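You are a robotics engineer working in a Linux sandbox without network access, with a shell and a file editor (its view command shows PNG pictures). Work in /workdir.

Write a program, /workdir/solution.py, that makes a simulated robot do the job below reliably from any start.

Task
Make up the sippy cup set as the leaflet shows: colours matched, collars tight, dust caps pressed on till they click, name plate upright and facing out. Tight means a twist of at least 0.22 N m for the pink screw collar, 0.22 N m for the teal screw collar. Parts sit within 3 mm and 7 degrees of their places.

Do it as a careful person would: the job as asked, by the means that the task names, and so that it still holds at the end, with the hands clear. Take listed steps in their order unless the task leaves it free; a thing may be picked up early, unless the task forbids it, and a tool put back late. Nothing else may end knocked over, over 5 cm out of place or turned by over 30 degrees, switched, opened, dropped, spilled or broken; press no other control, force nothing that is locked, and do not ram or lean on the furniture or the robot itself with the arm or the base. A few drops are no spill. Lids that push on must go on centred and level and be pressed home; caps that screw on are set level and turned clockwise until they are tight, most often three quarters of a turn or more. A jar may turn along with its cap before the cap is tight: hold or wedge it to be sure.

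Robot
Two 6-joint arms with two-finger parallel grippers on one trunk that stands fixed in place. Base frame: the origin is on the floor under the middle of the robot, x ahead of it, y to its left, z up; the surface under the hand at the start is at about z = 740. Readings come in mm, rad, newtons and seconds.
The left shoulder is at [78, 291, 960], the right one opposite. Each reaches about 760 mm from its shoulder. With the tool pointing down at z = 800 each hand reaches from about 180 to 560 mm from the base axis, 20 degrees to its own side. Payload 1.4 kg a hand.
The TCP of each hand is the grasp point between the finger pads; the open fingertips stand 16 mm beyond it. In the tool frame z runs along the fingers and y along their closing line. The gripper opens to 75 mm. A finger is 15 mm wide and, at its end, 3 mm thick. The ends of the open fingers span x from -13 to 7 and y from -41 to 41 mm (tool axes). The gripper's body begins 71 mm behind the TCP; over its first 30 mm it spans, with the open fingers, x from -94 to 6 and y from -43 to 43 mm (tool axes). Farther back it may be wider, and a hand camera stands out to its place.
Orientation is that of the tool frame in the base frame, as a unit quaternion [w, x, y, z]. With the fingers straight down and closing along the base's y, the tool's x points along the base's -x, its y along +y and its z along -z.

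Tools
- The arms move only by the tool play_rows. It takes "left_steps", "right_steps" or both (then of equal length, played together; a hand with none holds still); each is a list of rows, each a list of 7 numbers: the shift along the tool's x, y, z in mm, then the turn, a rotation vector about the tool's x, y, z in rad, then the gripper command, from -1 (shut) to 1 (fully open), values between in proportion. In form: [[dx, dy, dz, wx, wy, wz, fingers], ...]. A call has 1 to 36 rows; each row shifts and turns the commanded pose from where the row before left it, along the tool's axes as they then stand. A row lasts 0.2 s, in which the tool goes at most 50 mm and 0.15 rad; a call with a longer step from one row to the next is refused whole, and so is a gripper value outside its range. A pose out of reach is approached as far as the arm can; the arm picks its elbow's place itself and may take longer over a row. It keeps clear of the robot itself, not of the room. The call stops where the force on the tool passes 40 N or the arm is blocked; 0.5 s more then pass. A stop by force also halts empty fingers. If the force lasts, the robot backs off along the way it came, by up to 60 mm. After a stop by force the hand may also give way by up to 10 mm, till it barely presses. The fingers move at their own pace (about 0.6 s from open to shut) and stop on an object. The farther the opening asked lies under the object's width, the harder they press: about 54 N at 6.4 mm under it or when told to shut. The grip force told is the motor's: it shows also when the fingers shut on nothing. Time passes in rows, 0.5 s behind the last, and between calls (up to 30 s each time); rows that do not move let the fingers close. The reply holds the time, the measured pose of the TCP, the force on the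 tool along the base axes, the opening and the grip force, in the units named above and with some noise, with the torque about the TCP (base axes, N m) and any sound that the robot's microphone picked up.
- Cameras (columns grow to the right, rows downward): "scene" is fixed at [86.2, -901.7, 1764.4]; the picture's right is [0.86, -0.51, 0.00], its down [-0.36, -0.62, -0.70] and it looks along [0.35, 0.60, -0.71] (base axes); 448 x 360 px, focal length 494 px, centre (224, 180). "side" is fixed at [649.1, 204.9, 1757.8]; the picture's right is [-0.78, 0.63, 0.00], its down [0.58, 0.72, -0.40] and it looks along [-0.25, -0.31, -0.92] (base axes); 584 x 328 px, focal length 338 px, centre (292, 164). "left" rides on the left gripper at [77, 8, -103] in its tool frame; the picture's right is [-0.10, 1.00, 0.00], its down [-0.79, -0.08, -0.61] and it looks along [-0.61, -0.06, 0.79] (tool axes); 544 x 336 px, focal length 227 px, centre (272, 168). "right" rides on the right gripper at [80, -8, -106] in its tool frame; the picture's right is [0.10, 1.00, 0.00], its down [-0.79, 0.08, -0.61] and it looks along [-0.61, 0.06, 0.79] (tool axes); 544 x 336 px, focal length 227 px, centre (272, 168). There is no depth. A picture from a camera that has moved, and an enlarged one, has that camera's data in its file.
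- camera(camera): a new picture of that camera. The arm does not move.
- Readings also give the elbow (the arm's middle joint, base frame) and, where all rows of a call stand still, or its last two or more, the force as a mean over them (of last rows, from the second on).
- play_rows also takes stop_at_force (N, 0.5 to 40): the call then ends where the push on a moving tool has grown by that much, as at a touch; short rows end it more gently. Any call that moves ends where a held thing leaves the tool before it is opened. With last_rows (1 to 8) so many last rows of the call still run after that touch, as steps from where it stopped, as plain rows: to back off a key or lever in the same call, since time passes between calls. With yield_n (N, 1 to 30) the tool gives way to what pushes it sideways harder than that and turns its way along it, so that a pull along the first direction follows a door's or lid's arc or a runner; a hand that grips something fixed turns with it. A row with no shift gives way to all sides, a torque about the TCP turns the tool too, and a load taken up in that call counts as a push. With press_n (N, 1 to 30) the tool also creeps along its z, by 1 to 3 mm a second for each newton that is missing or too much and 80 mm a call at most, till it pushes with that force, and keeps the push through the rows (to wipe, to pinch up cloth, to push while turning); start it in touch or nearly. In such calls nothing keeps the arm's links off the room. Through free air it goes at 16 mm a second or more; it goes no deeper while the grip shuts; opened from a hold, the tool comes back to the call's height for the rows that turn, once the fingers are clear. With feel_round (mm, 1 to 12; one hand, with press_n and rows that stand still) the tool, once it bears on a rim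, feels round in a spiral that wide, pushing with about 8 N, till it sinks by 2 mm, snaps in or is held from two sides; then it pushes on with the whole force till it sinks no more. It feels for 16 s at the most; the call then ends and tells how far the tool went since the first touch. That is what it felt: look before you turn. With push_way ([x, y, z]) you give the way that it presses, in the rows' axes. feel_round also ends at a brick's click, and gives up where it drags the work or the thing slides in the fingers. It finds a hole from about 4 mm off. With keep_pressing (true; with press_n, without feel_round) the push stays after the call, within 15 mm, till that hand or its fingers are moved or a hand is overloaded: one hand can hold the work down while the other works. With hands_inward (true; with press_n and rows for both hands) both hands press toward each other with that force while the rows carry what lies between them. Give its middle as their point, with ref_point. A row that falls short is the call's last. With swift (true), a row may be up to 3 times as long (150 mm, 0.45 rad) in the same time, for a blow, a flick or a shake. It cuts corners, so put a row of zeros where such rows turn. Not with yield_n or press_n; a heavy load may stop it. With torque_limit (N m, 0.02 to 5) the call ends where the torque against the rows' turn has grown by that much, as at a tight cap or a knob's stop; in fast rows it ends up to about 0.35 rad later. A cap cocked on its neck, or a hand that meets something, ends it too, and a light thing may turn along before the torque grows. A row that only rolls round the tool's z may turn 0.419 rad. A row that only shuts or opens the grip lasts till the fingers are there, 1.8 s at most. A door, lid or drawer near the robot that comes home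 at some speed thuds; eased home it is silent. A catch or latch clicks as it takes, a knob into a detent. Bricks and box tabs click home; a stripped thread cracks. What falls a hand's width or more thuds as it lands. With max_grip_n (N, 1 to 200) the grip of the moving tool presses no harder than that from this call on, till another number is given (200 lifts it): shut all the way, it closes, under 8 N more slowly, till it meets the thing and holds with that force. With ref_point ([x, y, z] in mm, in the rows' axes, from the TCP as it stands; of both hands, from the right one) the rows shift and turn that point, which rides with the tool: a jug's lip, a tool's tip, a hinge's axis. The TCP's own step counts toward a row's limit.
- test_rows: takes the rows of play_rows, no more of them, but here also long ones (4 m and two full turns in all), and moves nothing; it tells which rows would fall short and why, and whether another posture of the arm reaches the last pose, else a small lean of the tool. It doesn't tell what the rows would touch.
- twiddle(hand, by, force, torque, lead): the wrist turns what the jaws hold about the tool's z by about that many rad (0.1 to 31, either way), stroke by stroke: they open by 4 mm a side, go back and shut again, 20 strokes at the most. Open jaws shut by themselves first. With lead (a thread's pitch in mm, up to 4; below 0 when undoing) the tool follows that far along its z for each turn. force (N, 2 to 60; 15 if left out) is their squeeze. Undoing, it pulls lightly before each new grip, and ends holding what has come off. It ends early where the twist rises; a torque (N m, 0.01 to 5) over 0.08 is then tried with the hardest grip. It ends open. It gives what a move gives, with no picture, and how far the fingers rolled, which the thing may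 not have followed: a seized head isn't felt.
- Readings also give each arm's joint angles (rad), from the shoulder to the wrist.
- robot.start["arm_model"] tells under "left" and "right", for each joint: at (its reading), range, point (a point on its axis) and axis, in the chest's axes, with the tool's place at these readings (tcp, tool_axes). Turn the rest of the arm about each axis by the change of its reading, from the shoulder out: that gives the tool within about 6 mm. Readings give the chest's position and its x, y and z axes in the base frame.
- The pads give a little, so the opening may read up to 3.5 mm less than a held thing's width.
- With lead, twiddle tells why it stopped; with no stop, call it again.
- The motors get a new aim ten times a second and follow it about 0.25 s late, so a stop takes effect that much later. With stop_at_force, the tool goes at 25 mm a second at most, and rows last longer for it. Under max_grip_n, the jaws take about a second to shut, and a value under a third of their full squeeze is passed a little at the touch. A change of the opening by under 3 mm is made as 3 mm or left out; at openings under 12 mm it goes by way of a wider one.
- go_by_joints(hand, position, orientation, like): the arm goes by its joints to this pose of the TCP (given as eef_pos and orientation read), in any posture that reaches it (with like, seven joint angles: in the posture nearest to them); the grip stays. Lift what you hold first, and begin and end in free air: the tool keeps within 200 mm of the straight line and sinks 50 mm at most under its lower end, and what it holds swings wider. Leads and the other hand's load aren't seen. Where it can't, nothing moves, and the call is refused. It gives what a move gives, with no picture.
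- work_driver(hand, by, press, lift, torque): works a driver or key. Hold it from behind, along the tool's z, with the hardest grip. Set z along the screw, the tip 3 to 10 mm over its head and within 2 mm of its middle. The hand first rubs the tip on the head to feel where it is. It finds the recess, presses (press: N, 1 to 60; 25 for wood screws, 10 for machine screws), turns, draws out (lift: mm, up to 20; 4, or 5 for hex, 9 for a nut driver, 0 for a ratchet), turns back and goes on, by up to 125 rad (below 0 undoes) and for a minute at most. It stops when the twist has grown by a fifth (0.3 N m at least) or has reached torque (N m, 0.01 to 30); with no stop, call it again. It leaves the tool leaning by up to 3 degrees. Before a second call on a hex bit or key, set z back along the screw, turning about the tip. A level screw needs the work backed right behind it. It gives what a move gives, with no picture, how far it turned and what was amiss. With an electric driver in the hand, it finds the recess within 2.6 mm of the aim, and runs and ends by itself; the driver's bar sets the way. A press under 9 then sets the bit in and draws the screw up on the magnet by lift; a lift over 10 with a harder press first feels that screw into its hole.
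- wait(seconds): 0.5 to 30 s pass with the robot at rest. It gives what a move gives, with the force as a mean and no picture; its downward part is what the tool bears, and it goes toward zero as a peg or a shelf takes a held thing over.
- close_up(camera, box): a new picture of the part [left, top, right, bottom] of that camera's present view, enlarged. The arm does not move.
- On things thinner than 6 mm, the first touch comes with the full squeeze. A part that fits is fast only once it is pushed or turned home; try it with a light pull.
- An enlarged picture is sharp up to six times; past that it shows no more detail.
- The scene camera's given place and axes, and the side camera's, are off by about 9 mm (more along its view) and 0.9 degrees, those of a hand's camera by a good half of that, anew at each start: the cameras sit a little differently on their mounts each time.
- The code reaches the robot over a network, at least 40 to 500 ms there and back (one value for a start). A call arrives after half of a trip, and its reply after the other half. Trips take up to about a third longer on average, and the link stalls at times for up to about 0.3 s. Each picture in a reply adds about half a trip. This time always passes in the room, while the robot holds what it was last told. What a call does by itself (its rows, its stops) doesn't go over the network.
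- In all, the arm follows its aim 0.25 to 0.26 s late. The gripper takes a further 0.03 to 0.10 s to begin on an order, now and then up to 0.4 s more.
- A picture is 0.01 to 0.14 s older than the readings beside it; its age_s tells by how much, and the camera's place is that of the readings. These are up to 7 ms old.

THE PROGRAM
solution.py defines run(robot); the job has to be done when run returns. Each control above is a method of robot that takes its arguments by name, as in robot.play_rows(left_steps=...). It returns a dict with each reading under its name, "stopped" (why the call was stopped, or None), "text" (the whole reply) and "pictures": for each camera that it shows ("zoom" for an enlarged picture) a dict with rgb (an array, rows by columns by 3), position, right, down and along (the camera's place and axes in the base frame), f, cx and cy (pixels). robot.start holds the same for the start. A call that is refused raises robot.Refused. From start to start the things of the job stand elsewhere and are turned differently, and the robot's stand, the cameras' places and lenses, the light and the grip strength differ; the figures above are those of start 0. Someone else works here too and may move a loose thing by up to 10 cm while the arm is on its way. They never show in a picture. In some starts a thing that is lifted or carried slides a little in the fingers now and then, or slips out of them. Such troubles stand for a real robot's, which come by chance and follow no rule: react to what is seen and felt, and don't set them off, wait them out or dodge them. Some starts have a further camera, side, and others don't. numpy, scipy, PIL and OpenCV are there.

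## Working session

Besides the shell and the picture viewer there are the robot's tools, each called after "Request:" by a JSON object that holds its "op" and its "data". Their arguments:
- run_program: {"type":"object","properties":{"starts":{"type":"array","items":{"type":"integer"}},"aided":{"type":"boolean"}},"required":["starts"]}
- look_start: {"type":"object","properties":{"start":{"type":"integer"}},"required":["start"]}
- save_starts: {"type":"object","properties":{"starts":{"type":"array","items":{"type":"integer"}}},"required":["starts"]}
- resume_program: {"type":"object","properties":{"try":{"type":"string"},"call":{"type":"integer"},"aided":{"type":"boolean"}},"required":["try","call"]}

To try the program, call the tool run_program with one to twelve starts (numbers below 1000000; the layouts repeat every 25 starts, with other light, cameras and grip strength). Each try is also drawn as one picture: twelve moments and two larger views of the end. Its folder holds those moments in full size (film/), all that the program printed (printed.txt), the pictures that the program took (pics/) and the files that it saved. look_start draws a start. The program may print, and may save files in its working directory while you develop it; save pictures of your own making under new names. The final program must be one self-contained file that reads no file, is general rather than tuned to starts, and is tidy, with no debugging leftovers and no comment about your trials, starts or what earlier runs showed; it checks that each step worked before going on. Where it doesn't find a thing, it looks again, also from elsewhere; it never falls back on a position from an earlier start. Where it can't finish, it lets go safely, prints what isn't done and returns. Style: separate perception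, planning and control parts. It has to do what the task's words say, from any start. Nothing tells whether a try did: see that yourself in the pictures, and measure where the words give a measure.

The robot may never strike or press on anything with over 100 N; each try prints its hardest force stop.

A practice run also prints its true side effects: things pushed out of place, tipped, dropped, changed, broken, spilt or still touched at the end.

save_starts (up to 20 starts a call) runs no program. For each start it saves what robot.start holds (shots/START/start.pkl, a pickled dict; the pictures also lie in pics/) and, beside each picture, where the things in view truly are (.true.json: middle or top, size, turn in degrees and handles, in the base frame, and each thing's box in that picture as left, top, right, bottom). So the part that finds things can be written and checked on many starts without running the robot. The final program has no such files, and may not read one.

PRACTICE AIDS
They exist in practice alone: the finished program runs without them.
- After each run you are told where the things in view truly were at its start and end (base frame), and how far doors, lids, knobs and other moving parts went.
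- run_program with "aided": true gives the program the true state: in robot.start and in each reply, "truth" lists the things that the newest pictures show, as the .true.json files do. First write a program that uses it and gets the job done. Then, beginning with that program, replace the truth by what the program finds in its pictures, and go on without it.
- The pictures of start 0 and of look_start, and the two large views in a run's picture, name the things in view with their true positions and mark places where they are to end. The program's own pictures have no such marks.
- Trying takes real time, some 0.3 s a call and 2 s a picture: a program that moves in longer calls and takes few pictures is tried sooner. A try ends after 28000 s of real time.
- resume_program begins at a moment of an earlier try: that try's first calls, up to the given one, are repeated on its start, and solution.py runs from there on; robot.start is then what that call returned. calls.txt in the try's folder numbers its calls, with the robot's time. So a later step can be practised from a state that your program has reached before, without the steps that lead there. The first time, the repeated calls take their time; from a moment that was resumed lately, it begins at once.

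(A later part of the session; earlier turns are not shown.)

```bash
cd /workdir && ls && wc -l src/*.py dev/*.py
```

```text
dev
pics
runs
shots
solution.py
src
start0
tmp
    10 src/00_head.py
   105 src/10_geometry.py
    79 src/15_linkage.py
   170 src/20_shapes.py
    57 src/30_models.py
    58 src/32_gripper.py
   330 src/40_vision.py
   135 src/44_calibration.py
   177 src/46_finding.py
    57 src/48_scene.py
    64 src/50_grasps.py
   190 src/52_planner.py
    55 src/70_arm.py
   230 src/72_hand.py
   103 src/80_job.py
     5 dev/S.py
     7 dev/build.py
    24 dev/cal0.py
    73 dev/cal1.py
    30 dev/cal2.py
    33 dev/cal3.py
    54 dev/cal4.py
    29 dev/exp_base.py
    29 dev/exp_q.py
    80 dev/fing.py
    50 dev/kin0.py
     8 dev/lib0.py
    23 dev/meas0.py
    64 dev/meas1.py
    15 dev/mont.py
     9 dev/plot.py
     6 dev/show.py
     8 dev/st.py
    12 dev/t_d.py
    24 dev/t_find.py
    21 dev/t_find2.py
    13 dev/t_find3.py
    19 dev/t_h.py
    28 dev/t_lock.py
    24 dev/t_plan.py
     4 dev/t_prep.py
    15 dev/util.py
     4 dev/x_1.py
    70 dev/x_dbg.py
    25 dev/x_survey.py
  2626 total
```

```bash
cd /workdir && cat src/00_head.py src/10_geometry.py src/15_linkage.py src/20_shapes.py src/30_models.py src/32_gripper.py
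```

```text
"""Makes up the sippy cup set as its leaflet shows."""

import copy
import functools
import itertools

import cv2
import numpy as np
from scipy import linalg, ndimage
from scipy.spatial.transform import Rotation
# ======================================================================
# Geometry. Lengths are mm, angles rad, poses 4x4 matrices.
# ======================================================================

UP = np.array([0.0, 0.0, 1.0])
DEG = np.pi / 180


def unit(v):
    v = np.asarray(v, float)
    return v / (np.linalg.norm(v, axis=-1, keepdims=True) + 1e-12)


def length(v):
    return float(np.linalg.norm(v))


def wrap(angle, period=2 * np.pi):
    return (angle + period / 2) % period - period / 2


def rot(vector):
    return cv2.Rodrigues(np.array(vector, float))[0]


def rotvec(R):
    return Rotation.from_matrix(R).as_rotvec()


def rot_between(a, b):
    """The smallest rotation that takes direction a to direction b."""
    a, b = unit(a), unit(b)
    axis = np.cross(a, b)
    if length(axis) < 1e-6 and a @ b < 0:
        axis = np.cross(a, [0.6, 0.8, 0.01]) * 1e-9
    return rot(axis / (length(axis) + 1e-30) * np.arctan2(length(axis), a @ b))


def angle_between(a, b):
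    return float(np.arccos(np.clip(unit(a) @ unit(b), -1, 1)))


def frame(p=(0, 0, 0), R=None):
    T = np.eye(4)
    T[:3, 3] = p
    if R is not None:
        T[:3, :3] = R
    return T


def level_frame(x, y, z, yaw=0.0):
    return frame((x, y, z), rot(UP * yaw))


def inv(T):
    return frame(-T[:3, :3].T @ T[:3, 3], T[:3, :3].T)


def apply(T, points):
    return np.asarray(points, float) @ T[:3, :3].T + T[:3, 3]


def shifted(T, shift):
    return frame(T[:3, 3] + shift, T[:3, :3])


def turned(T, vector, about=None):
    """T turned by a rotation vector of the outer frame, about a point (its own origin by default)."""
    about = T[:3, 3] if about is None else np.asarray(about, float)
    R = rot(vector)
    return frame(about + R @ (T[:3, 3] - about), R @ T[:3, :3])


def nudged(T, step):
    """T shifted by step[:3] and turned by step[3:], both in the outer frame."""
    return shifted(turned(T, step[3:]), step[:3])


def difference(A, B):
    """The step that nudges B into A."""
    return np.r_[A[:3, 3] - B[:3, 3], rotvec(A[:3, :3] @ B[:3, :3].T)]


def heading(T):
    return float(np.arctan2(T[1, 0], T[0, 0]))


def lean(T):
    return angle_between(T[:3, 2], UP)


def between(A, B, share):
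    return nudged(A, share * difference(B, A))


def lever(arm):
    """What a small step of a body is at a point that lies arm away from its origin."""
    A = np.eye(6)
    A[:3, 3:] = np.cross(np.eye(3), arm).T
    return A


def pointing(position, yaw, tilt):
    """A tool pose with the fingers down, tilted outward and then yawed."""
    return frame(position, rot(UP * yaw) @ rot([0, -tilt, 0]) @ np.diag([-1.0, 1.0, -1.0]))
# ======================================================================
# Kinematics of one arm: a yaw, three pitches, a sideways tilt and a roll.
# ======================================================================

JOINTS = [0, 1, 3, 4, 5, 6]


def signed_angle(a, b, axis):
    return np.arctan2(np.sum(np.cross(a, b) * axis, -1), np.sum(a * b, -1))


class Linkage:
    """Forward and inverse kinematics, for many poses at once."""

    def __init__(self, model, chest):
        self.rest = np.array(model["at"])[JOINTS]
        self.low, self.high = np.array(model["range"])[JOINTS].T
        self.points = apply(chest, model["point"])[JOINTS]
        self.axes = unit(np.array(model["axis"])[JOINTS] @ chest[:3, :3].T)
        self.tool = chest @ frame(model["tcp"], Rotation.from_matrix(np.transpose(model["tool_axes"])).as_matrix())
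        self.base = self.points[0]
        wrist = self.points[5] + self.axes[5] * ((self.points[4] - self.points[5]) @ self.axes[5])
        self.wrist = apply(inv(self.tool), wrist)
        out = np.cross(self.axes[1], UP)
        self.bearing = np.arctan2(out[1], out[0])
        flat = [self.in_plane(p - self.base, out) for p in (*self.points[1:4], wrist)]
        self.shoulder, (self.upper, self.fore, self.hand) = flat[0], np.diff(flat)
        self.low[2] = self.rest[2] - np.angle(self.fore / self.upper)
        z = self.tool[:3, 2]
        self.sense = np.sign(np.sum(self.axes * [UP, *self.axes[1:4], np.cross(self.axes[1], z), z], 1))
        self.wrist_rest = np.zeros(3)
        self.wrist_rest = self.wrist_angles(self.tool[None], out[None])[0]

    @staticmethod
    def in_plane(v, out):
        """A vector in the arm's upright plane as a complex number, so that pitching multiplies it."""
        return v[..., 2] + 1j * np.sum(v * out, -1)

    def wrist_angles(self, T, out):
        across, z = np.cross(UP, out), T[:, :3, 2]
        hinge = unit(np.cross(across, z))
        angles = np.c_[np.angle(self.in_plane(hinge, out)), signed_angle(across, z, hinge),
                       signed_angle(hinge, T[:, :3, 1], z)]
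        return wrap(angles - self.wrist_rest)

    def inverse(self, T):
        """Joint angles for poses (n, 4, 4); a pose out of reach gets an elbow beyond its limit."""
        wrist = T[:, :3, :3] @ self.wrist + T[:, :3, 3] - self.base
        out = unit(wrist * [1, 1, 0])
        pitch, tilt, roll = self.wrist_angles(T, out).T
        span = self.in_plane(wrist, out) - self.hand * np.exp(1j * pitch) - self.shoulder
        a, b = abs(self.upper), abs(self.fore)
        cosine = (abs(span) ** 2 - a * a - b * b) / (2 * a * b)
        bend = np.arccos(np.clip(cosine, -1, 1))
        elbow = bend - np.angle(self.fore / self.upper)
        shoulder = np.angle(span / (a + b * np.exp(1j * bend)) / self.upper)
        yaw = np.arctan2(out[:, 1], out[:, 0]) - self.bearing
        q = wrap(self.rest + self.sense * np.c_[yaw, shoulder, elbow, pitch - shoulder - elbow, tilt, roll])
        q[:, 2] -= np.maximum(cosine - 1, 0)
        return q

    def room(self, q):
        """How far joint angles stay inside their limits (rad); a nearly straight elbow counts as one."""
        gaps = np.minimum(q - self.low - [0, 0, 0.42, 0, 0.3, 0], self.high - q - [0, 0, 0, 0, 0.3, 0])
        return gaps.min(-1)

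    def links(self, q):
        """How each of the six links has moved from its rest, for joint angles (n, 6)."""
        moved, links = np.eye(4), []
        for angle, axis, point in zip((q - self.rest).T, self.axes, self.points):
            T = np.tile(np.eye(4), (len(q), 1, 1))
            T[:, :3, :3] = Rotation.from_rotvec(angle[:, None] * axis).as_matrix()
            T[:, :3, 3] = point - T[:, :3, :3] @ point
            moved = moved @ T
            links.append(moved)
        return links

    def forward(self, q):
        return self.links(q)[-1] @ self.tool
# ======================================================================
# Shapes. Each solid gives its signed distance and the edges an eye sees.
# ======================================================================

def stroke(a, b, spacing, margin=0.0):
    """Points and tangents along the line from a to b."""
    a, b = np.asarray(a, float), np.asarray(b, float)
    span = length(b - a)
    n = max(1, int(round((span - 2 * margin) / spacing)))
    along = margin + (np.arange(n) + 0.5) / n * (span - 2 * margin)
    way = (b - a) / span
    return a + along[:, None] * way, np.tile(way, (n, 1))


def circle(centre, radius, spacing):
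    n = max(8, int(2 * np.pi * radius / spacing))
    a = (np.arange(n) + 0.5) * 2 * np.pi / n
    out = np.c_[np.cos(a), np.sin(a), np.zeros(n)]
    return np.asarray(centre) + radius * out, np.cross(UP, out)


def joined(strokes):
    if not strokes:
        return np.zeros((0, 3)), np.zeros((0, 3))
    return np.vstack([s[0] for s in strokes]), np.vstack([s[1] for s in strokes])


class Lathe:
    """A solid of revolution about z. The profile (r, z) runs anticlockwise."""

    CELL = 0.25
    CREASE = 50 * DEG

    def __init__(self, profile):
        self.profile = np.array(profile, float)
        step = np.roll(self.profile, -1, 0) - self.profile
        self.normals = unit(np.c_[step[:, 1], -step[:, 0]])
        self.corner = np.array([0.0, self.profile[:, 1].min() - 2])
        cols, rows = ((self.profile.max(0) + 2 - self.corner) / self.CELL).astype(int)
        solid = np.zeros((rows, cols), np.uint8)
        cv2.fillPoly(solid, [np.round((self.profile - self.corner) / self.CELL * 16).astype(np.int32)], 1, shift=4)
        self.table = (ndimage.distance_transform_edt(1 - solid) - ndimage.distance_transform_edt(solid)) * self.CELL

    def distance(self, P):
        r = np.hypot(P[..., 0], P[..., 1]) / self.CELL
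        z = (P[..., 2] - self.corner[1]) / self.CELL
        col = np.minimum(r + 0.5, self.table.shape[1] - 1).astype(int)
        row = np.clip(z + 0.5, 0, self.table.shape[0] - 1).astype(int)
        return self.table[row, col] + np.maximum(np.hypot(r - col, z - row) - 1, 0) * self.CELL

    def edges(self, eye, spacing):
        strokes = []
        reach, bearing = np.hypot(eye[0], eye[1]) + 1e-9, np.arctan2(eye[1], eye[0])
        for i, (r, z) in enumerate(self.profile):
            before, after = self.normals[i - 1], self.normals[i]
            r2, z2 = self.profile[(i + 1) % len(self.profile)]
            bend = np.arctan2(before[0] * after[1] - before[1] * after[0], before @ after)
            if r > 0 and bend > 0:
                P, T = circle((0, 0, z), r, spacing)
                outward = P[:, :2] @ eye[:2] / r - r
                faces = [n[0] * outward + n[1] * (eye[2] - z) > 0 for n in (before, after)]
                seen = faces[0] | faces[1] if bend > self.CREASE else faces[0] ^ faces[1]
                strokes.append((P[seen], T[seen]))
            if after[0] > 0.05:
                cosine = (r + after[1] / after[0] * (z - eye[2])) / reach
                if abs(cosine) < 1 and np.hypot(r2 - r, z2 - z) > 0.4 * spacing:
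                    for a in bearing + np.arccos(cosine) * np.array([-1, 1]):
                        c, s = np.cos(a), np.sin(a)
                        strokes.append(stroke((r * c, r * s, z), (r2 * c, r2 * s, z2), spacing))
        return joined(strokes)

    def skin(self, spacing):
        rings = [stroke(np.r_[a, 0], np.r_[b, 0], spacing)[0]
                 for a, b in zip(self.profile, np.roll(self.profile, -1, 0)) if a[0] + b[0] > 0]
        return np.vstack([circle((0, 0, z), r, spacing)[0] for r, z, _ in np.vstack(rings)])


class Box:
    """A block from corner low to corner high."""

    def __init__(self, low, high):
        self.low, self.high = np.array(low, float), np.array(high, float)

    def distance(self, P):
        q = np.maximum(self.low - P, P - self.high)
        return np.linalg.norm(np.maximum(q, 0), axis=-1) + np.minimum(q.max(-1), 0)

    def hides(self, P, eye, depth):
        way = eye - P + 1e-9
        a, b = (self.low + depth - P) / way, (self.high - depth - P) / way
        return np.maximum(np.minimum(a, b).max(1), 0) < np.minimum(np.maximum(a, b).min(1), 1)

    def edges(self, eye, spacing):
        strokes = []
        ends, facing = (self.low, self.high), (eye < self.low, eye > self.high)
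        for k, s, t in itertools.product(range(3), (0, 1), (0, 1)):
            i, j = (k + 1) % 3, (k + 2) % 3
            if facing[s][i] or facing[t][j]:
                a, b = self.low.copy(), self.high.copy()
                a[i] = b[i] = ends[s][i]
                a[j] = b[j] = ends[t][j]
                strokes.append(stroke(a, b, spacing, min(1.0, (b[k] - a[k]) / 4)))
        return joined(strokes)

    def skin(self, spacing):
        axes = [np.linspace(a, b, int((b - a) / spacing) + 2) for a, b in zip(self.low, self.high)]
        P = np.stack(np.meshgrid(*axes), -1).reshape(-1, 3)
        return P[self.distance(P) > -0.01]


class Tube:
    """A round bar along a polyline."""

    def __init__(self, path, radius):
        self.path, self.radius = np.array(path, float), radius

    def distance(self, P):
        best = np.full(P.shape[:-1], np.inf)
        for a, b in zip(self.path, self.path[1:]):
            t = np.clip((P - a) @ (b - a) / ((b - a) @ (b - a)), 0, 1)
            best = np.minimum(best, np.linalg.norm(P - a - t[..., None] * (b - a), axis=-1))
        return best - self.radius

    def spine(self, spacing):
        return joined([stroke(a, b, spacing) for a, b in zip(self.path, self.path[1:])])

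    def edges(self, eye, spacing):
        P, T = self.spine(spacing)
        side = unit(np.cross(T, eye - P)) * self.radius
        return np.vstack([P + side, P - side]), np.vstack([T, T])

    def skin(self, spacing):
        P, T = self.spine(spacing)
        u = unit(np.cross(T, [0.01, 1, 0.02])) * self.radius
        return np.vstack([P + u, P - u, P + np.cross(T, u), P - np.cross(T, u)])


class Shape:
    """Solids in one frame, with further edges (functions of the spacing) and thin lines drawn on them."""

    def __init__(self, *solids, marks=(), lines=None):
        self.solids, self.marks, self.lines = solids, marks, lines
        self.skin = np.vstack([s.skin(5.0) for s in solids])
        self.sparse = self.skin[np.random.default_rng(0).permutation(len(self.skin))[:120]]
        self.middle = (self.skin.min(0) + self.skin.max(0)) / 2
        self.radius = np.linalg.norm(self.skin - self.middle, axis=1).max() + 1

    def distance(self, P):
        return np.min([s.distance(P) for s in self.solids], axis=0)

    def hides(self, P, eye, depth=0.35):
        """Which points have this shape between them and the eye."""
        if all(isinstance(s, Box) for s in self.solids):
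            return np.any([s.hides(P, eye, depth) for s in self.solids], axis=0)
        way = unit(eye - P)
        nearest = np.einsum("ij,ij->i", self.middle - P, way)
        half = self.radius ** 2 - np.sum((P + nearest[:, None] * way - self.middle) ** 2, axis=1)
        half = np.sqrt(np.maximum(half, 0))
        first, last = np.maximum(nearest - half, 0.8), nearest + half
        hidden = np.zeros(len(P), bool)
        cut = last > first
        if cut.any():
            t = first[cut, None] + (last - first)[cut, None] * np.linspace(0, 1, 36) ** 1.5
            hidden[cut] = self.distance(P[cut, None] + t[..., None] * way[cut, None]).min(1) < -depth
        return hidden

    def edges(self, eye, spacing):
        P, T = joined([s.edges(eye, spacing) for s in self.solids] + [m(spacing) for m in self.marks])
        seen = ~self.hides(P, eye)
        return P[seen], T[seen]
# ======================================================================
# The things of the job, each in its own frame with z up from its foot.
# ======================================================================

TABLE_Z = 740.0
BOARD_SIZE = (740.0, 220.0, 9.0)
BOARD_Z = TABLE_Z + BOARD_SIZE[2]
GRID = 20.0
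HOLDER_AT, HOLDER_SIZE = np.array([270.0, -70.0, 0.0]), np.array([106.0, 22.0, 14.0])
STAND_SIZE = (250.0, 105.0, 26.0)
WELLS = {"pink": (-68.0, 7.0), "teal": (68.0, 7.0)}
WELL_RADIUS, WELL_FLOOR = 29.5, 12.0
SLOT_Y, SLOT_HALF, SLOT_FLOOR = -40.0, (45.5, 1.9), 14.0
PLATE_SIZE = (90.0, 3.0, 46.0)
CUP_SHOULDER, CUP_RIM = 86.0, 110.0
RING_ON_BLOCK = 3.0
# How high the foot of each part sits over the foot of its cup.
SEATS = {"ring": 40.5, "spout": 104.3, "collar": 100.0, "cap": 116.0}


def cuboid(size, foot=(0, 0, 0)):
    return Box(foot + np.multiply(size, (-0.5, -0.5, 0)), foot + np.multiply(size, (0.5, 0.5, 1)))


def stand_marks(spacing):
    top = STAND_SIZE[2]
    x, y = SLOT_HALF
    wells = [circle((wx, wy, top), WELL_RADIUS, spacing) for wx, wy in WELLS.values()]
    sides = [stroke((-x, SLOT_Y + s * y, top), (x, SLOT_Y + s * y, top), spacing) for s in (-1, 1)]
    ends = [stroke((s * x, SLOT_Y - y, top), (s * x, SLOT_Y + y, top), spacing) for s in (-1, 1)]
    return joined(wells + sides + ends)


def grid_lines():
    """The middle of every side of the board's squares."""
    x, y = (int(s / 2 / GRID) * GRID for s in BOARD_SIZE[:2])
    return joined([stroke((-x, v, 0), (x, v, 0), GRID) for v in np.arange(-y, y + 1, GRID)]
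                  + [stroke((v, -y, 0), (v, y, 0), GRID) for v in np.arange(-x, x + 1, GRID)])


HANDLE = np.array([(27, 0, 50), (41, 0, 50), (48.5, 0, 46.5), (52.5, 0, 37), (52.5, 0, 23), (44, 0, 2.5)])

SHAPES = {
    "board": Shape(cuboid(BOARD_SIZE, (0, 0, -BOARD_SIZE[2])), cuboid(HOLDER_SIZE, HOLDER_AT), lines=grid_lines()),
    "stand": Shape(cuboid(STAND_SIZE), marks=[stand_marks]),
    "block": Shape(Lathe([(0, 0), (27, 0), (27, 49), (21, 49), (21, 54), (0, 54)])),
    "cup": Shape(Lathe([(0, 0), (27, 0), (29, 3), (29, 84.8), (28, 86), (22.2, 86), (22.2, 110), (19.5, 110),
                        (19.5, 80), (0, 80)])),
    "ring": Shape(Lathe([(23.6, 46), (29, 46), (29, 54), (23.6, 54)]), Tube(HANDLE, 4), Tube(HANDLE * [-1, 1, 1], 4)),
    "spout": Shape(Lathe([(0, 0), (17.5, 0), (17.5, 5.7), (22.2, 5.7), (22.2, 8.7), (11.5, 8.7), (11.5, 23.4),
                          (5.6, 34.4), (5.1, 35.7), (0, 35.7)])),
    "collar": Shape(Lathe([(23, 0), (28, 0), (28, 15), (27, 16), (20.4, 16), (20.4, 21), (12.6, 21), (12.6, 13),
                           (23, 13)])),
    "cap": Shape(Lathe([(22, 0), (24, 0), (23.9, 23.3), (22.3, 27.6), (19.5, 30.4), (10, 33.4), (0, 34), (0, 32),
                        (19, 28), (22, 23)])),
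    "plate": Shape(cuboid(PLATE_SIZE)),
}
# ======================================================================
# The gripper, in the tool frame. A finger's y counts from its inner face.
# ======================================================================

OPENING = 75.0
FINGER_FRONT = 8.0
FINGER_BACK_EDGE = np.array([(6.7, 1.5, 14.8), (7.15, 6.4, -13.9), (7.6, 23.0, -54.8)])
FINGER_FAR_EDGE = np.array([(-6.4, -0.15, 14.5), (-23.85, 0.15, -5.8), (-55.9, 2.6, -41.5)])
# Cross sections from the tip back: z, x of the far edge, and the thickness at the near and at the far edge.
FINGER_SECTIONS = np.array([(16, -7, 3, 3), (-6, -24, 6, 4), (-14, -32, 7, 4), (-41, -57, 18, 7),
                            (-52, -94, 24, 10), (-71, -94, 27, 10)], float)


def both_fingers(points, gap):
    side = np.asarray(points, float) + [0, gap / 2, 0]
    return np.stack([side, side * [1, -1, 1]])


def finger_section(z, far, near_thickness, far_thickness):
    return np.array([(7, 0, z), (7, near_thickness, z), (far, far_thickness, z), (far, 0, z)])


class Fingers:
    """The outline that the open fingers show to their camera."""

    lines, middle, radius = None, np.zeros(3), 40.0

    def distance(self, P):
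        return np.linalg.norm(P, axis=-1) - self.radius

    def edges(self, eye, spacing):
        tip = both_fingers([(6.1, 0.3, 13.9), (6.1, 2.1, 13.9)], OPENING)
        chains = [*both_fingers(FINGER_BACK_EDGE, OPENING), *both_fingers(FINGER_FAR_EDGE, OPENING), *tip]
        return joined([stroke(a, b, spacing / 2, 0.3) for chain in chains for a, b in zip(chain, chain[1:])])


SHAPES["fingers"] = Fingers()


def gripper_pieces(gap):
    """Corners of convex pieces that together cover the gripper."""
    sections = [finger_section(*s) for s in FINGER_SECTIONS]
    pieces = [piece for a, b in zip(sections, sections[1:]) for piece in both_fingers(np.vstack([a, b]), gap)]
    return pieces + [np.array(list(itertools.product((-94, 7), (-50, 50), (-58, -75))), float)]


@functools.cache
def gripper_skin(gap):
    """Points on the fingers, the body, the wrist and the camera, for collision checks."""
    finger = []
    for z in (16, 12, 8, 3, -3, -10, -18, -27, -36, -45, -55, -68):
        corners = finger_section(*[np.interp(-z, -FINGER_SECTIONS[:, 0], column) for column in FINGER_SECTIONS.T])
        for a, b in ((corners[0], corners[3]), (corners[1], corners[2])):
            finger += list(np.linspace(a, b, int(length(b - a) / (6 if z > 0 else 14)) + 2))
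    body = Box((-94, -43, -165), (6, 43, -68)).skin(22)
    camera = Box((62, -24, -124), (98, 24, -90)).skin(18)
    rod = stroke((10, 0, -115), (62, 0, -115), 14)[0]
    return np.vstack([*both_fingers(finger, gap), body, camera, rod])
```

```bash
cd /workdir && cat src/40_vision.py src/44_calibration.py
```

```text
# ======================================================================
# Perception: pictures, and fitting a shape's edges to them.
# ======================================================================

def ramp(value, low, high):
    return np.clip((value - low) / (high - low), 0, 1)


def white_balance(rgb):
    """Gains that make the commonest pale colour of a picture, which is the table's, a neutral grey."""
    logs = np.log(np.asarray(rgb, float)[::3, ::3, :3].reshape(-1, 3) + 4)
    logs = logs[logs.mean(1) > np.median(logs.mean(1))]
    casts, cast = logs - logs.mean(1, keepdims=True), np.zeros(3)
    for width in (0.15, 0.1, 0.06, 0.04, 0.03):
        weight = np.exp(-np.sum((casts - cast) ** 2, axis=1) / width ** 2) + 1e-9
        cast = weight @ casts / weight.sum()
    return np.exp(-cast)


def likeness(rgb, colour):
    logs = np.log(rgb + 6)
    red, blue, light = logs[..., 0] - logs[..., 1], logs[..., 2] - logs[..., 1], logs.mean(-1)
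    if colour in ("black", "white"):
        plain = ramp(np.hypot(red, blue), 0.2, 0.12)
        dark = ramp(np.percentile(light, 85) - light, 0.45, 0.7)
        if colour == "black":
            return plain * dark
        table = plain * (1 - dark)
        around = cv2.blur(table * light, (61, 61)) / (cv2.blur(table, (61, 61)) + 1e-6)
        return table * ramp(light - around - 2 * blue, 0.06, 0.2)
    bluish = blue / (np.abs(red) + 0.03)
    rosy = ramp(bluish, -0.45, -0.1) * ramp(bluish, 0.8, 0.65)
    minty = ramp(np.abs(bluish), 0.75, 0.5)
    return ramp(light, 2.9, 3.3) * {
        "pink": ramp(red, 0.42, 0.55) * rosy,
        "pale pink": ramp(red, 0.09, 0.16) * ramp(red, 0.55, 0.42) * rosy,
        "teal": ramp(-red, 0.42, 0.55) * minty,
        "pale teal": ramp(-red, 0.09, 0.16) * ramp(-red, 0.55, 0.42) * minty,
        "purple": ramp(red, 0.12, 0.22) * ramp(bluish, 0.05, 0.3) * ramp(rgb[..., 0], 160, 125),
        "wood": ramp(red, 0.06, 0.12) * ramp(-blue, 0.16, 0.26),
    }[colour]


class View:
    """A picture with the pose of its camera (columns: right, down, along)."""

    def __init__(self, picture, pose=None, balance=1.0):
        self.rgb = (np.asarray(picture["rgb"])[..., :3] * balance).astype(np.float32)
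        self.f = float(picture["f"])
        self.centre = np.array([picture["cx"], picture["cy"]]) - 0.5
        self.size = np.array(self.rgb.shape[1::-1])
        if pose is None:
            axes = np.c_[picture["right"], picture["down"], picture["along"]]
            pose = frame(picture["position"], Rotation.from_matrix(axes).as_matrix())
        self.pose = pose
        self.blocked, self.mount = np.zeros(self.rgb.shape[:2], bool), None
        self.smooth = cv2.GaussianBlur(self.rgb, (0, 0), 0.7)
        self.maps = {}

    @property
    def eye(self):
        return self.pose[:3, 3]

    def project(self, P):
        C = (np.asarray(P, float) - self.eye) @ self.pose[:3, :3]
        depth = np.maximum(C[..., 2:], 1.0)
        return self.centre + self.f * C[..., :2] / depth, depth[..., 0]

    def ray(self, uv):
        xy = (np.asarray(uv, float) - self.centre) / self.f
        return np.concatenate([xy, np.ones_like(xy[..., :1])], -1) @ self.pose[:3, :3].T

    def on_level(self, uv, z):
        ray = self.ray(uv)
        return self.eye + ray * ((z - self.eye[2]) / np.minimum(ray[..., 2:], -1e-3))

    def contains(self, uv, margin=2):
        return np.all((uv >= margin) & (uv <= self.size - 1 - margin), axis=-1)

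    def shows(self, P):
        """Which points are in the picture and not behind the fingers."""
        uv, depth = self.project(P)
        px = np.clip(np.round(uv), 0, self.size - 1).astype(int)
        behind = self.blocked[px[..., 1], px[..., 0]]
        if self.mount is not None:
            behind &= apply(self.mount @ inv(self.pose), P)[..., 0] < FINGER_FRONT
        return self.contains(uv) & (depth > 20) & ~behind

    def sees(self, P, things):
        """Which points are shown and not behind any of these things."""
        seen = self.shows(P)
        for thing in things:
            if seen.any():
                seen[seen] = ~thing.hides(P[seen], self.eye)
        return seen

    def block_gripper(self, mount, gap):
        """Marks the pixels that the gripper covers; mount is the camera's pose in the tool frame."""
        covered = np.zeros(self.rgb.shape[:2], np.uint8)
        for piece in gripper_pieces(gap):
            corners = self.project(apply(self.pose @ inv(mount), piece))[0]
            cv2.fillConvexPoly(covered, cv2.convexHull(np.round(corners).astype(np.int32)), 1)
        self.blocked, self.mount = cv2.dilate(covered, np.ones((5, 5), np.uint8)) > 0, mount

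    def grain(self, blur):
        """The direction of nearby edges at each pixel, as the cosine and sine of twice their normal's angle."""
        if blur not in self.maps:
            gx, gy = (cv2.Sobel(self.smooth, -1, *axis) / 8 for axis in ((1, 0), (0, 1)))
            xx, xy, yy = (np.mean(v, axis=-1) for v in (gx * gx, gx * gy, gy * gy))
            field = np.dstack([xx - yy, 2 * xy]) / (xx + yy + 3.0 ** 2)[..., None]
            self.maps[blur] = cv2.GaussianBlur(field, (0, 0), blur) * np.float32(np.hypot(1, blur / 1.2))
        return self.maps[blur]

    def tint(self, colour):
        """How much each pixel looks like a colour, from 0 to 1."""
        if colour not in self.maps:
            self.maps[colour] = likeness(self.smooth, colour).astype(np.float32)
        return self.maps[colour]

    def sample(self, image, uv):
        flat = uv.reshape(len(uv), -1, 2).astype(np.float32)
        values = cv2.remap(image, flat[..., 0], flat[..., 1], cv2.INTER_LINEAR, borderMode=cv2.BORDER_REPLICATE)
        return values.reshape(uv.shape[:-1] + image.shape[2:])

    def across(self, P, T):
        """Pixels of edge points, their normals there, and the pixels moved along these per mm of each point."""
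        uv, depth = self.project(P)
        tangent = unit(self.project(P + 0.2 * T)[0] - uv)
        normal = np.c_[-tangent[:, 1], tangent[:, 0]]
        inward = -np.einsum("ij,ij->i", normal, uv - self.centre)
        slope = np.c_[self.f * normal, inward] / depth[:, None] @ self.pose[:3, :3].T
        return uv, normal, slope

    def profiles(self, uv, normal, reach, width):
        """Colours along each normal from -reach to reach, averaged along the edge."""
        tangent = np.c_[normal[:, 1], -normal[:, 0]]
        out = np.arange(-reach, reach + 1)[None, :, None, None] * normal[:, None, None]
        side = np.arange(-width, width + 1)[None, None, :, None] * tangent[:, None, None]
        return self.sample(self.smooth, uv[:, None, None] + out + side).mean(2)


class Sighting:
    """Edge points of a shape in one view, each with the likeliest places of a picture edge beside it."""

    PEAKS = 4

    def __init__(self, view, P, T, reach, lines=False):
        self.view, self.lines = view, lines
        self.uv, self.normal, _ = view.across(P, T)
        if lines:
            grey = view.profiles(self.uv, self.normal, reach + 3, 3).mean(-1)
            response = grey[:, 2:-2] - (grey[:, :-4] + grey[:, 4:]) / 2
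            response *= 3 * (np.abs(grey[:, :-4] - grey[:, 4:]) < 8)
        else:
            colours = view.profiles(self.uv, self.normal, reach + 2, 1)
            step = colours[:, 2:] - colours[:, :-2]
            grey = step.mean(-1, keepdims=True)
            response = np.sqrt(grey[..., 0] ** 2 + 4 * np.mean((step - grey) ** 2, axis=-1))
        left, middle, right = response[:, :-2], response[:, 1:-1], response[:, 2:]
        peak = np.where((middle > left) & (middle >= right), middle, 0)
        offset = np.arange(-reach, reach + 1) + (right - left) / (2 * np.maximum(2 * middle - left - right, 1e-6))
        offset = np.clip(offset, -reach - 1, reach + 1)
        peak *= view.contains(self.uv[:, None] + offset[..., None] * self.normal[:, None], 1)
        best = np.argsort(-peak, axis=1)[:, :self.PEAKS]
        self.offsets = np.take_along_axis(offset, best, 1)
        peak = np.maximum(np.take_along_axis(peak, best, 1), 0)
        self.strengths = peak ** 2 / (peak ** 2 + 8.0 ** 2) * np.sqrt(peak / (peak[:, :1] + 1e-6))

    def match(self, P, T, tolerance):
        """For the points as they now lie: miss in pixels, its weight, and its slope."""
        uv, _, slope = self.view.across(P, T)
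        miss = self.offsets - np.einsum("ij,ij->i", uv - self.uv, self.normal)[:, None]
        merit = self.strengths / (1 + (miss / tolerance) ** 2) ** 2
        rows, best = np.arange(len(P)), merit.argmax(1)
        return miss[rows, best], merit[rows, best], slope


class Thing:
    """A thing of some kind at a pose. The doubt is that pose's covariance, or None where it counts as exact."""

    def __init__(self, name, kind, pose=None, doubt=None, colour=None):
        self.name, self.kind, self.shape, self.colour = name, kind, SHAPES[kind], colour
        self.pose, self.doubt = pose, doubt

    def at(self, pose, doubt=None):
        other = copy.copy(self)
        other.pose, other.doubt = pose, doubt
        return other

    @property
    def middle(self):
        return apply(self.pose, self.shape.middle)

    @property
    def skin(self):
        return apply(self.pose, self.shape.skin)

    def distance(self, P):
        return self.shape.distance(apply(inv(self.pose), P))

    def hides(self, P, eye):
        back = inv(self.pose)
        return self.shape.hides(apply(back, P), apply(back, eye))

    def pixel_size(self, view):
        """How many mm a pixel of the view covers on this thing."""
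        return (self.distance(view.eye[None])[0] + min(self.shape.radius / 2, 40)) / view.f

    def outline(self, view, others=(), pixels=7, lines=False):
        """Points and tangents of the edges (or lines) that the view shows of this thing."""
        if lines:
            P, T = self.shape.lines
        else:
            P, T = self.shape.edges(apply(inv(self.pose), view.eye), pixels * self.pixel_size(view))
        P, T = apply(self.pose, P), T @ self.pose[:3, :3].T
        seen = view.sees(P, [other for other in others if other.name != self.name])
        return P[seen], T[seen]


def spread(shift, turn):
    """A pose covariance from standard deviations of the shift (mm) and the turn (degrees)."""
    return np.diag(np.r_[np.ones(3) * shift, np.ones(3) * turn * DEG] ** 2)


class Fit:
    """Moves things, and the camera if it is in doubt, until their edges lie on those of the pictures.

    With a camera_doubt, all the views were taken from one place.
    """

    EDGE_WEIGHT = 1.0

    def __init__(self, views, things, others=(), camera_doubt=None, camera_prior=None):
        self.views, self.things, self.others = views, things, list(others)
        self.loose = [t for t in things if t.doubt is not None]
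        self.moves_camera = camera_doubt is not None
        self.priors = [(t.pose, np.linalg.inv(t.doubt)) for t in self.loose]
        if self.moves_camera:
            self.priors.append((views[0].pose if camera_prior is None else camera_prior, np.linalg.inv(camera_doubt)))

    def poses(self):
        return [t.pose for t in self.loose] + [self.views[0].pose] * self.moves_camera

    def run(self, reach, finest=0.0):
        """Looks for edges up to reach mm away, then ever nearer, down to a pixel or two."""
        pixel = min(t.pixel_size(v) for t in self.things for v in self.views)
        while True:
            sightings = self.sight(reach)
            for _ in range(4):
                self.step(sightings, reach / 3)
            if reach < max(2.5 * pixel, finest):
                return self
            reach /= 2.2

    def sight(self, reach):
        sightings = []
        for view, thing in itertools.product(self.views, self.things):
            pixel, back = thing.pixel_size(view), inv(thing.pose)
            ruled = thing.shape.lines is not None and reach < GRID / 3
            for lines in (False, True)[:1 + ruled]:
                P, T = thing.outline(view, self.others, lines=lines)
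                if len(P):
                    sighting = Sighting(view, P, T, int(np.clip(reach / pixel, 3, 40)), lines)
                    sightings.append((thing, sighting, apply(back, P), T @ back[:3, :3].T, pixel))
        return sightings

    def step(self, sightings, tolerance):
        size = 6 * len(self.priors)
        normal, pull = np.zeros((size, size)), np.zeros(size)
        self.support, self.tally = 0.0, {t.name: np.zeros(2) for t in self.things}
        for thing, sighting, P, T, pixel in sightings:
            P, T = apply(thing.pose, P), T @ thing.pose[:3, :3].T
            width = max(tolerance / pixel, 0.9)
            miss, merit, slope = sighting.match(P, T, width)
            self.support += merit.sum()
            if not sighting.lines:
                self.tally[thing.name] += merit.sum(), len(merit)
            J = np.zeros((len(P), size))
            if thing.doubt is not None:
                k = 6 * self.loose.index(thing)
                J[:, k:k + 6] = np.c_[slope, np.cross(P - thing.pose[:3, 3], slope)]
            if self.moves_camera:
                J[:, -6:] = -np.c_[slope, np.cross(P - sighting.view.eye, slope)]
            weight = self.EDGE_WEIGHT * merit / width
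            normal += J.T @ (J * weight[:, None])
            pull += J.T @ (weight * miss)
        self.strain = 0.0
        for i, (pose, (prior, firmness)) in enumerate(zip(self.poses(), self.priors)):
            k, back = slice(6 * i, 6 * i + 6), difference(prior, pose)
            normal[k, k] += firmness
            pull[k] += firmness @ back
            self.strain += back @ firmness @ back
        self.covariance = np.linalg.inv(normal)
        steps = (self.covariance @ pull).reshape(-1, 6)
        for thing, step in zip(self.loose, steps):
            thing.pose = nudged(thing.pose, step)
        if self.moves_camera:
            pose = nudged(self.views[0].pose, steps[-1])
            for view in self.views:
                view.pose = pose

    def quality(self, thing):
        """The share of the thing's edge points that found their edge."""
        found, sought = self.tally[thing.name]
        return found / (sought + 8)

    def doubt(self, thing=None):
        """What doubt is left about a thing, or else about the camera."""
        k = 6 * (len(self.loose) if thing is None else self.loose.index(thing))
        return self.covariance[k:k + 6, k:k + 6]


def edge_scores(view, P, T, moved, blur):
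    """For each set of moved points (n, points, 3), how many of them lie on edges that run their way."""
    normal = view.across(P, T)[1]
    twice = np.c_[normal[:, 0] ** 2 - normal[:, 1] ** 2, 2 * normal[:, 0] * normal[:, 1]]
    uv = view.project(moved)[0]
    return (np.minimum(np.sum(view.sample(view.grain(blur), uv) * twice, -1), 1) * view.contains(uv)).sum(1)


def stepped(P, steps, pivot):
    """Points after each of many small steps about a pivot."""
    return P + steps[:, None, :3] + np.cross(steps[:, None, 3:], P - pivot)


def draws(doubt, count):
    """Steps spread as the doubt says, the first of them none at all."""
    steps = np.random.default_rng(0).multivariate_normal(np.zeros(6), doubt, count, check_valid="ignore")
    steps[0] = 0
    return steps
# ======================================================================
# Perception: where a hand truly is, given what its motors read.
# ======================================================================

class Calibration:
    """Learns the gap between an arm's readings and the truth from located pictures.

    The gap is a sum of geometric faults (joint offsets, link lengths, the seats of the arm and of
    the camera) and of a rest that is alike only in like postures.
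    """

    MEMORY = 70
    REST = spread(1.3, 0.25)
    NOISE = spread(0.3, 0.07)

    def __init__(self, linkage, told_mount):
        self.linkage, self.told_mount, self.mount = linkage, told_mount, told_mount
        self.sights, self.solver = [], None

    def faults(self, reading):
        """The posture, the camera as read, and the camera's step for one standard deviation of each fault."""
        q = self.linkage.inverse(reading[None])
        camera = reading @ self.told_mount
        links = [T[0] for T in self.linkage.links(q)]

        def shift(way, size):
            return np.r_[way, 0, 0, 0] * size

        def turn(axis, point, degrees):
            return np.r_[np.cross(axis, camera[:3, 3] - point), axis] * degrees * DEG

        faults = [shift(way, size) for way, size in zip(np.eye(3), (15, 15, 4))]
        faults += [turn(way, self.linkage.base, 1.5) for way in np.eye(3)]
        faults += [f for way in camera[:3, :3].T for f in (shift(way, 6), turn(way, camera[:3, 3], 0.7))]
        for T, axis, point, angle in zip(links, self.linkage.axes, self.linkage.points, q[0] - self.linkage.rest):
            hinge = turn(T[:3, :3] @ axis, apply(T, point), 1)
            faults += [2 * hinge, 0.8 * angle * hinge]
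            faults += [f for way in T[:3, :3].T for f in (shift(way, 1.5), turn(way, apply(T, point), 0.3))]
        return q[0], camera, np.array(faults).T

    def kinship(self, q, faults, other_q, other_faults):
        apart = np.sum((q - other_q) ** 2)
        return faults @ other_faults.T + self.REST * (0.7 * np.exp(-apart / 0.3) + 0.3 * np.exp(-apart / 0.02))

    def learn(self, reading, camera, doubt):
        q, told, faults = self.faults(reading)
        self.sights.append((q, faults, difference(camera, told), 4 * doubt + self.NOISE))
        if len(self.sights) > self.MEMORY:
            del self.sights[self.MEMORY // 4]
        K = np.block([[self.kinship(*a[:2], *b[:2]) + a[3] * (a is b) for b in self.sights] for a in self.sights])
        self.solver = linalg.cho_factor(K)
        self.weights = linalg.cho_solve(self.solver, np.concatenate([s[2] for s in self.sights]))

    def camera(self, reading):
        """The camera's true pose at a reading, and its doubt."""
        q, told, faults = self.faults(reading)
        doubt = self.kinship(q, faults, q, faults) + self.NOISE
        if not self.sights:
            return told, doubt
        kin = np.hstack([self.kinship(q, faults, *s[:2]) for s in self.sights])
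        return nudged(told, kin @ self.weights), doubt - kin @ linalg.cho_solve(self.solver, kin.T)

    def tool(self, reading):
        return self.camera(reading)[0] @ inv(self.mount)

    def reading(self, tool):
        """What the motors read when the tool is truly at this pose."""
        reading = tool
        for _ in range(4):
            reading = tool @ inv(self.tool(reading)) @ reading
        return reading

    def fit_mount(self, views):
        """Finds the camera's true seat on the hand from the open fingers in its pictures."""
        views = [copy.copy(v) for v in views]
        fingers = Thing("fingers", "fingers", np.eye(4))
        for view in views:
            view.pose, view.mount, view.blocked = self.told_mount, None, np.zeros_like(view.blocked)
        P, T = fingers.outline(views[0])
        shifts = np.array(list(itertools.product(np.arange(-18, 19, 1.5), repeat=3)))
        uv = views[0].project(P - shifts[:, None])[0]
        light = cv2.GaussianBlur(np.percentile([np.log(v.rgb.mean(-1) + 15) for v in views], 75, axis=0), (0, 0), 1.2)
        slope = views[0].sample(np.dstack([cv2.Sobel(light, -1, 1, 0), cv2.Sobel(light, -1, 0, 1)]) / 8, uv)
        normal = views[0].across(P, T)[1]
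        scores = np.sum(np.abs(np.sum(slope * normal, -1)) / (np.linalg.norm(slope, axis=-1) + 0.08), axis=1)
        for view in views:
            view.pose = shifted(self.told_mount, shifts[np.argmax(scores - np.sum(shifts ** 2, 1) / 100)])
        Fit(views, [fingers], (), spread(6, 0.5) / len(views), self.told_mount).run(2.5)
        self.mount = views[0].pose


def locate_camera(views, anchors, others, doubt):
    """Fits the camera of these views to the anchors, starting from several guesses if it is in much doubt."""
    view, prior = views[0], views[0].pose
    near = view.on_level(view.centre * [1, 0.5], BOARD_Z)
    blur = np.sqrt(np.trace((lever(near - view.eye) @ doubt @ lever(near - view.eye).T)[:3, :3]))
    guesses = [prior]
    if blur > 5:
        P, T = joined([a.outline(view, others, 12) for a in anchors])
        steps = draws(doubt, 2500)
        if len(P):
            scores = edge_scores(view, P, T, stepped(P, -steps, view.eye), 3.0)
            guesses += [nudged(prior, steps[i]) for i in np.argsort(-scores)[:8]]
    best = None
    for guess in guesses:
        view.pose = guess
        trial = [a.at(a.pose, a.doubt) for a in anchors]
        fit = Fit([view], trial, others, doubt, prior).run(np.clip(1.5 * blur, 4, 14))
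        merit = fit.support - fit.strain
        if best is None or merit > best[0]:
            best = merit, view.pose, fit
    for view in views:
        view.pose = best[1]
    return best[2]


def guess_board(views):
    """The board's rough pose: where the table looks black from most views."""
    xs, ys = np.arange(150, 760, 5.0), np.arange(-800, 800, 5.0)
    P = np.stack(np.meshgrid(xs, ys, [BOARD_Z], indexing="ij"), -1)[:, :, 0]
    black, seen = np.zeros(P.shape[:2]), np.full(P.shape[:2], 0.5)
    for view in views:
        uv, shown = view.project(P)[0], view.shows(P)
        coloured = sum(view.tint(c) for c in ("wood", "pink", "teal", "pale pink", "pale teal"))
        black += shown * view.sample(2 * view.tint("black") - 1 + np.minimum(coloured, 1), uv)
        seen += shown
    best = None
    for yaw in np.radians(np.arange(-135, -44, 1.5)):
        outline = np.zeros((161, 161), np.float32)
        corners = np.array([(-1, -1, 0), (1, -1, 0), (1, 1, 0), (-1, 1, 0)]) * BOARD_SIZE / 2 @ rot(UP * yaw).T
        cv2.fillConvexPoly(outline, np.round((corners[:, 1::-1] / 5 + 80) * 16).astype(np.int32), 1, shift=4)
        votes = cv2.filter2D((black / seen).astype(np.float32), -1, outline, borderType=cv2.BORDER_CONSTANT)
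        if best is None or votes.max() > best[0]:
            best = votes.max(), P[np.unravel_index(votes.argmax(), votes.shape)], yaw
    return level_frame(*best[1], best[2])
```

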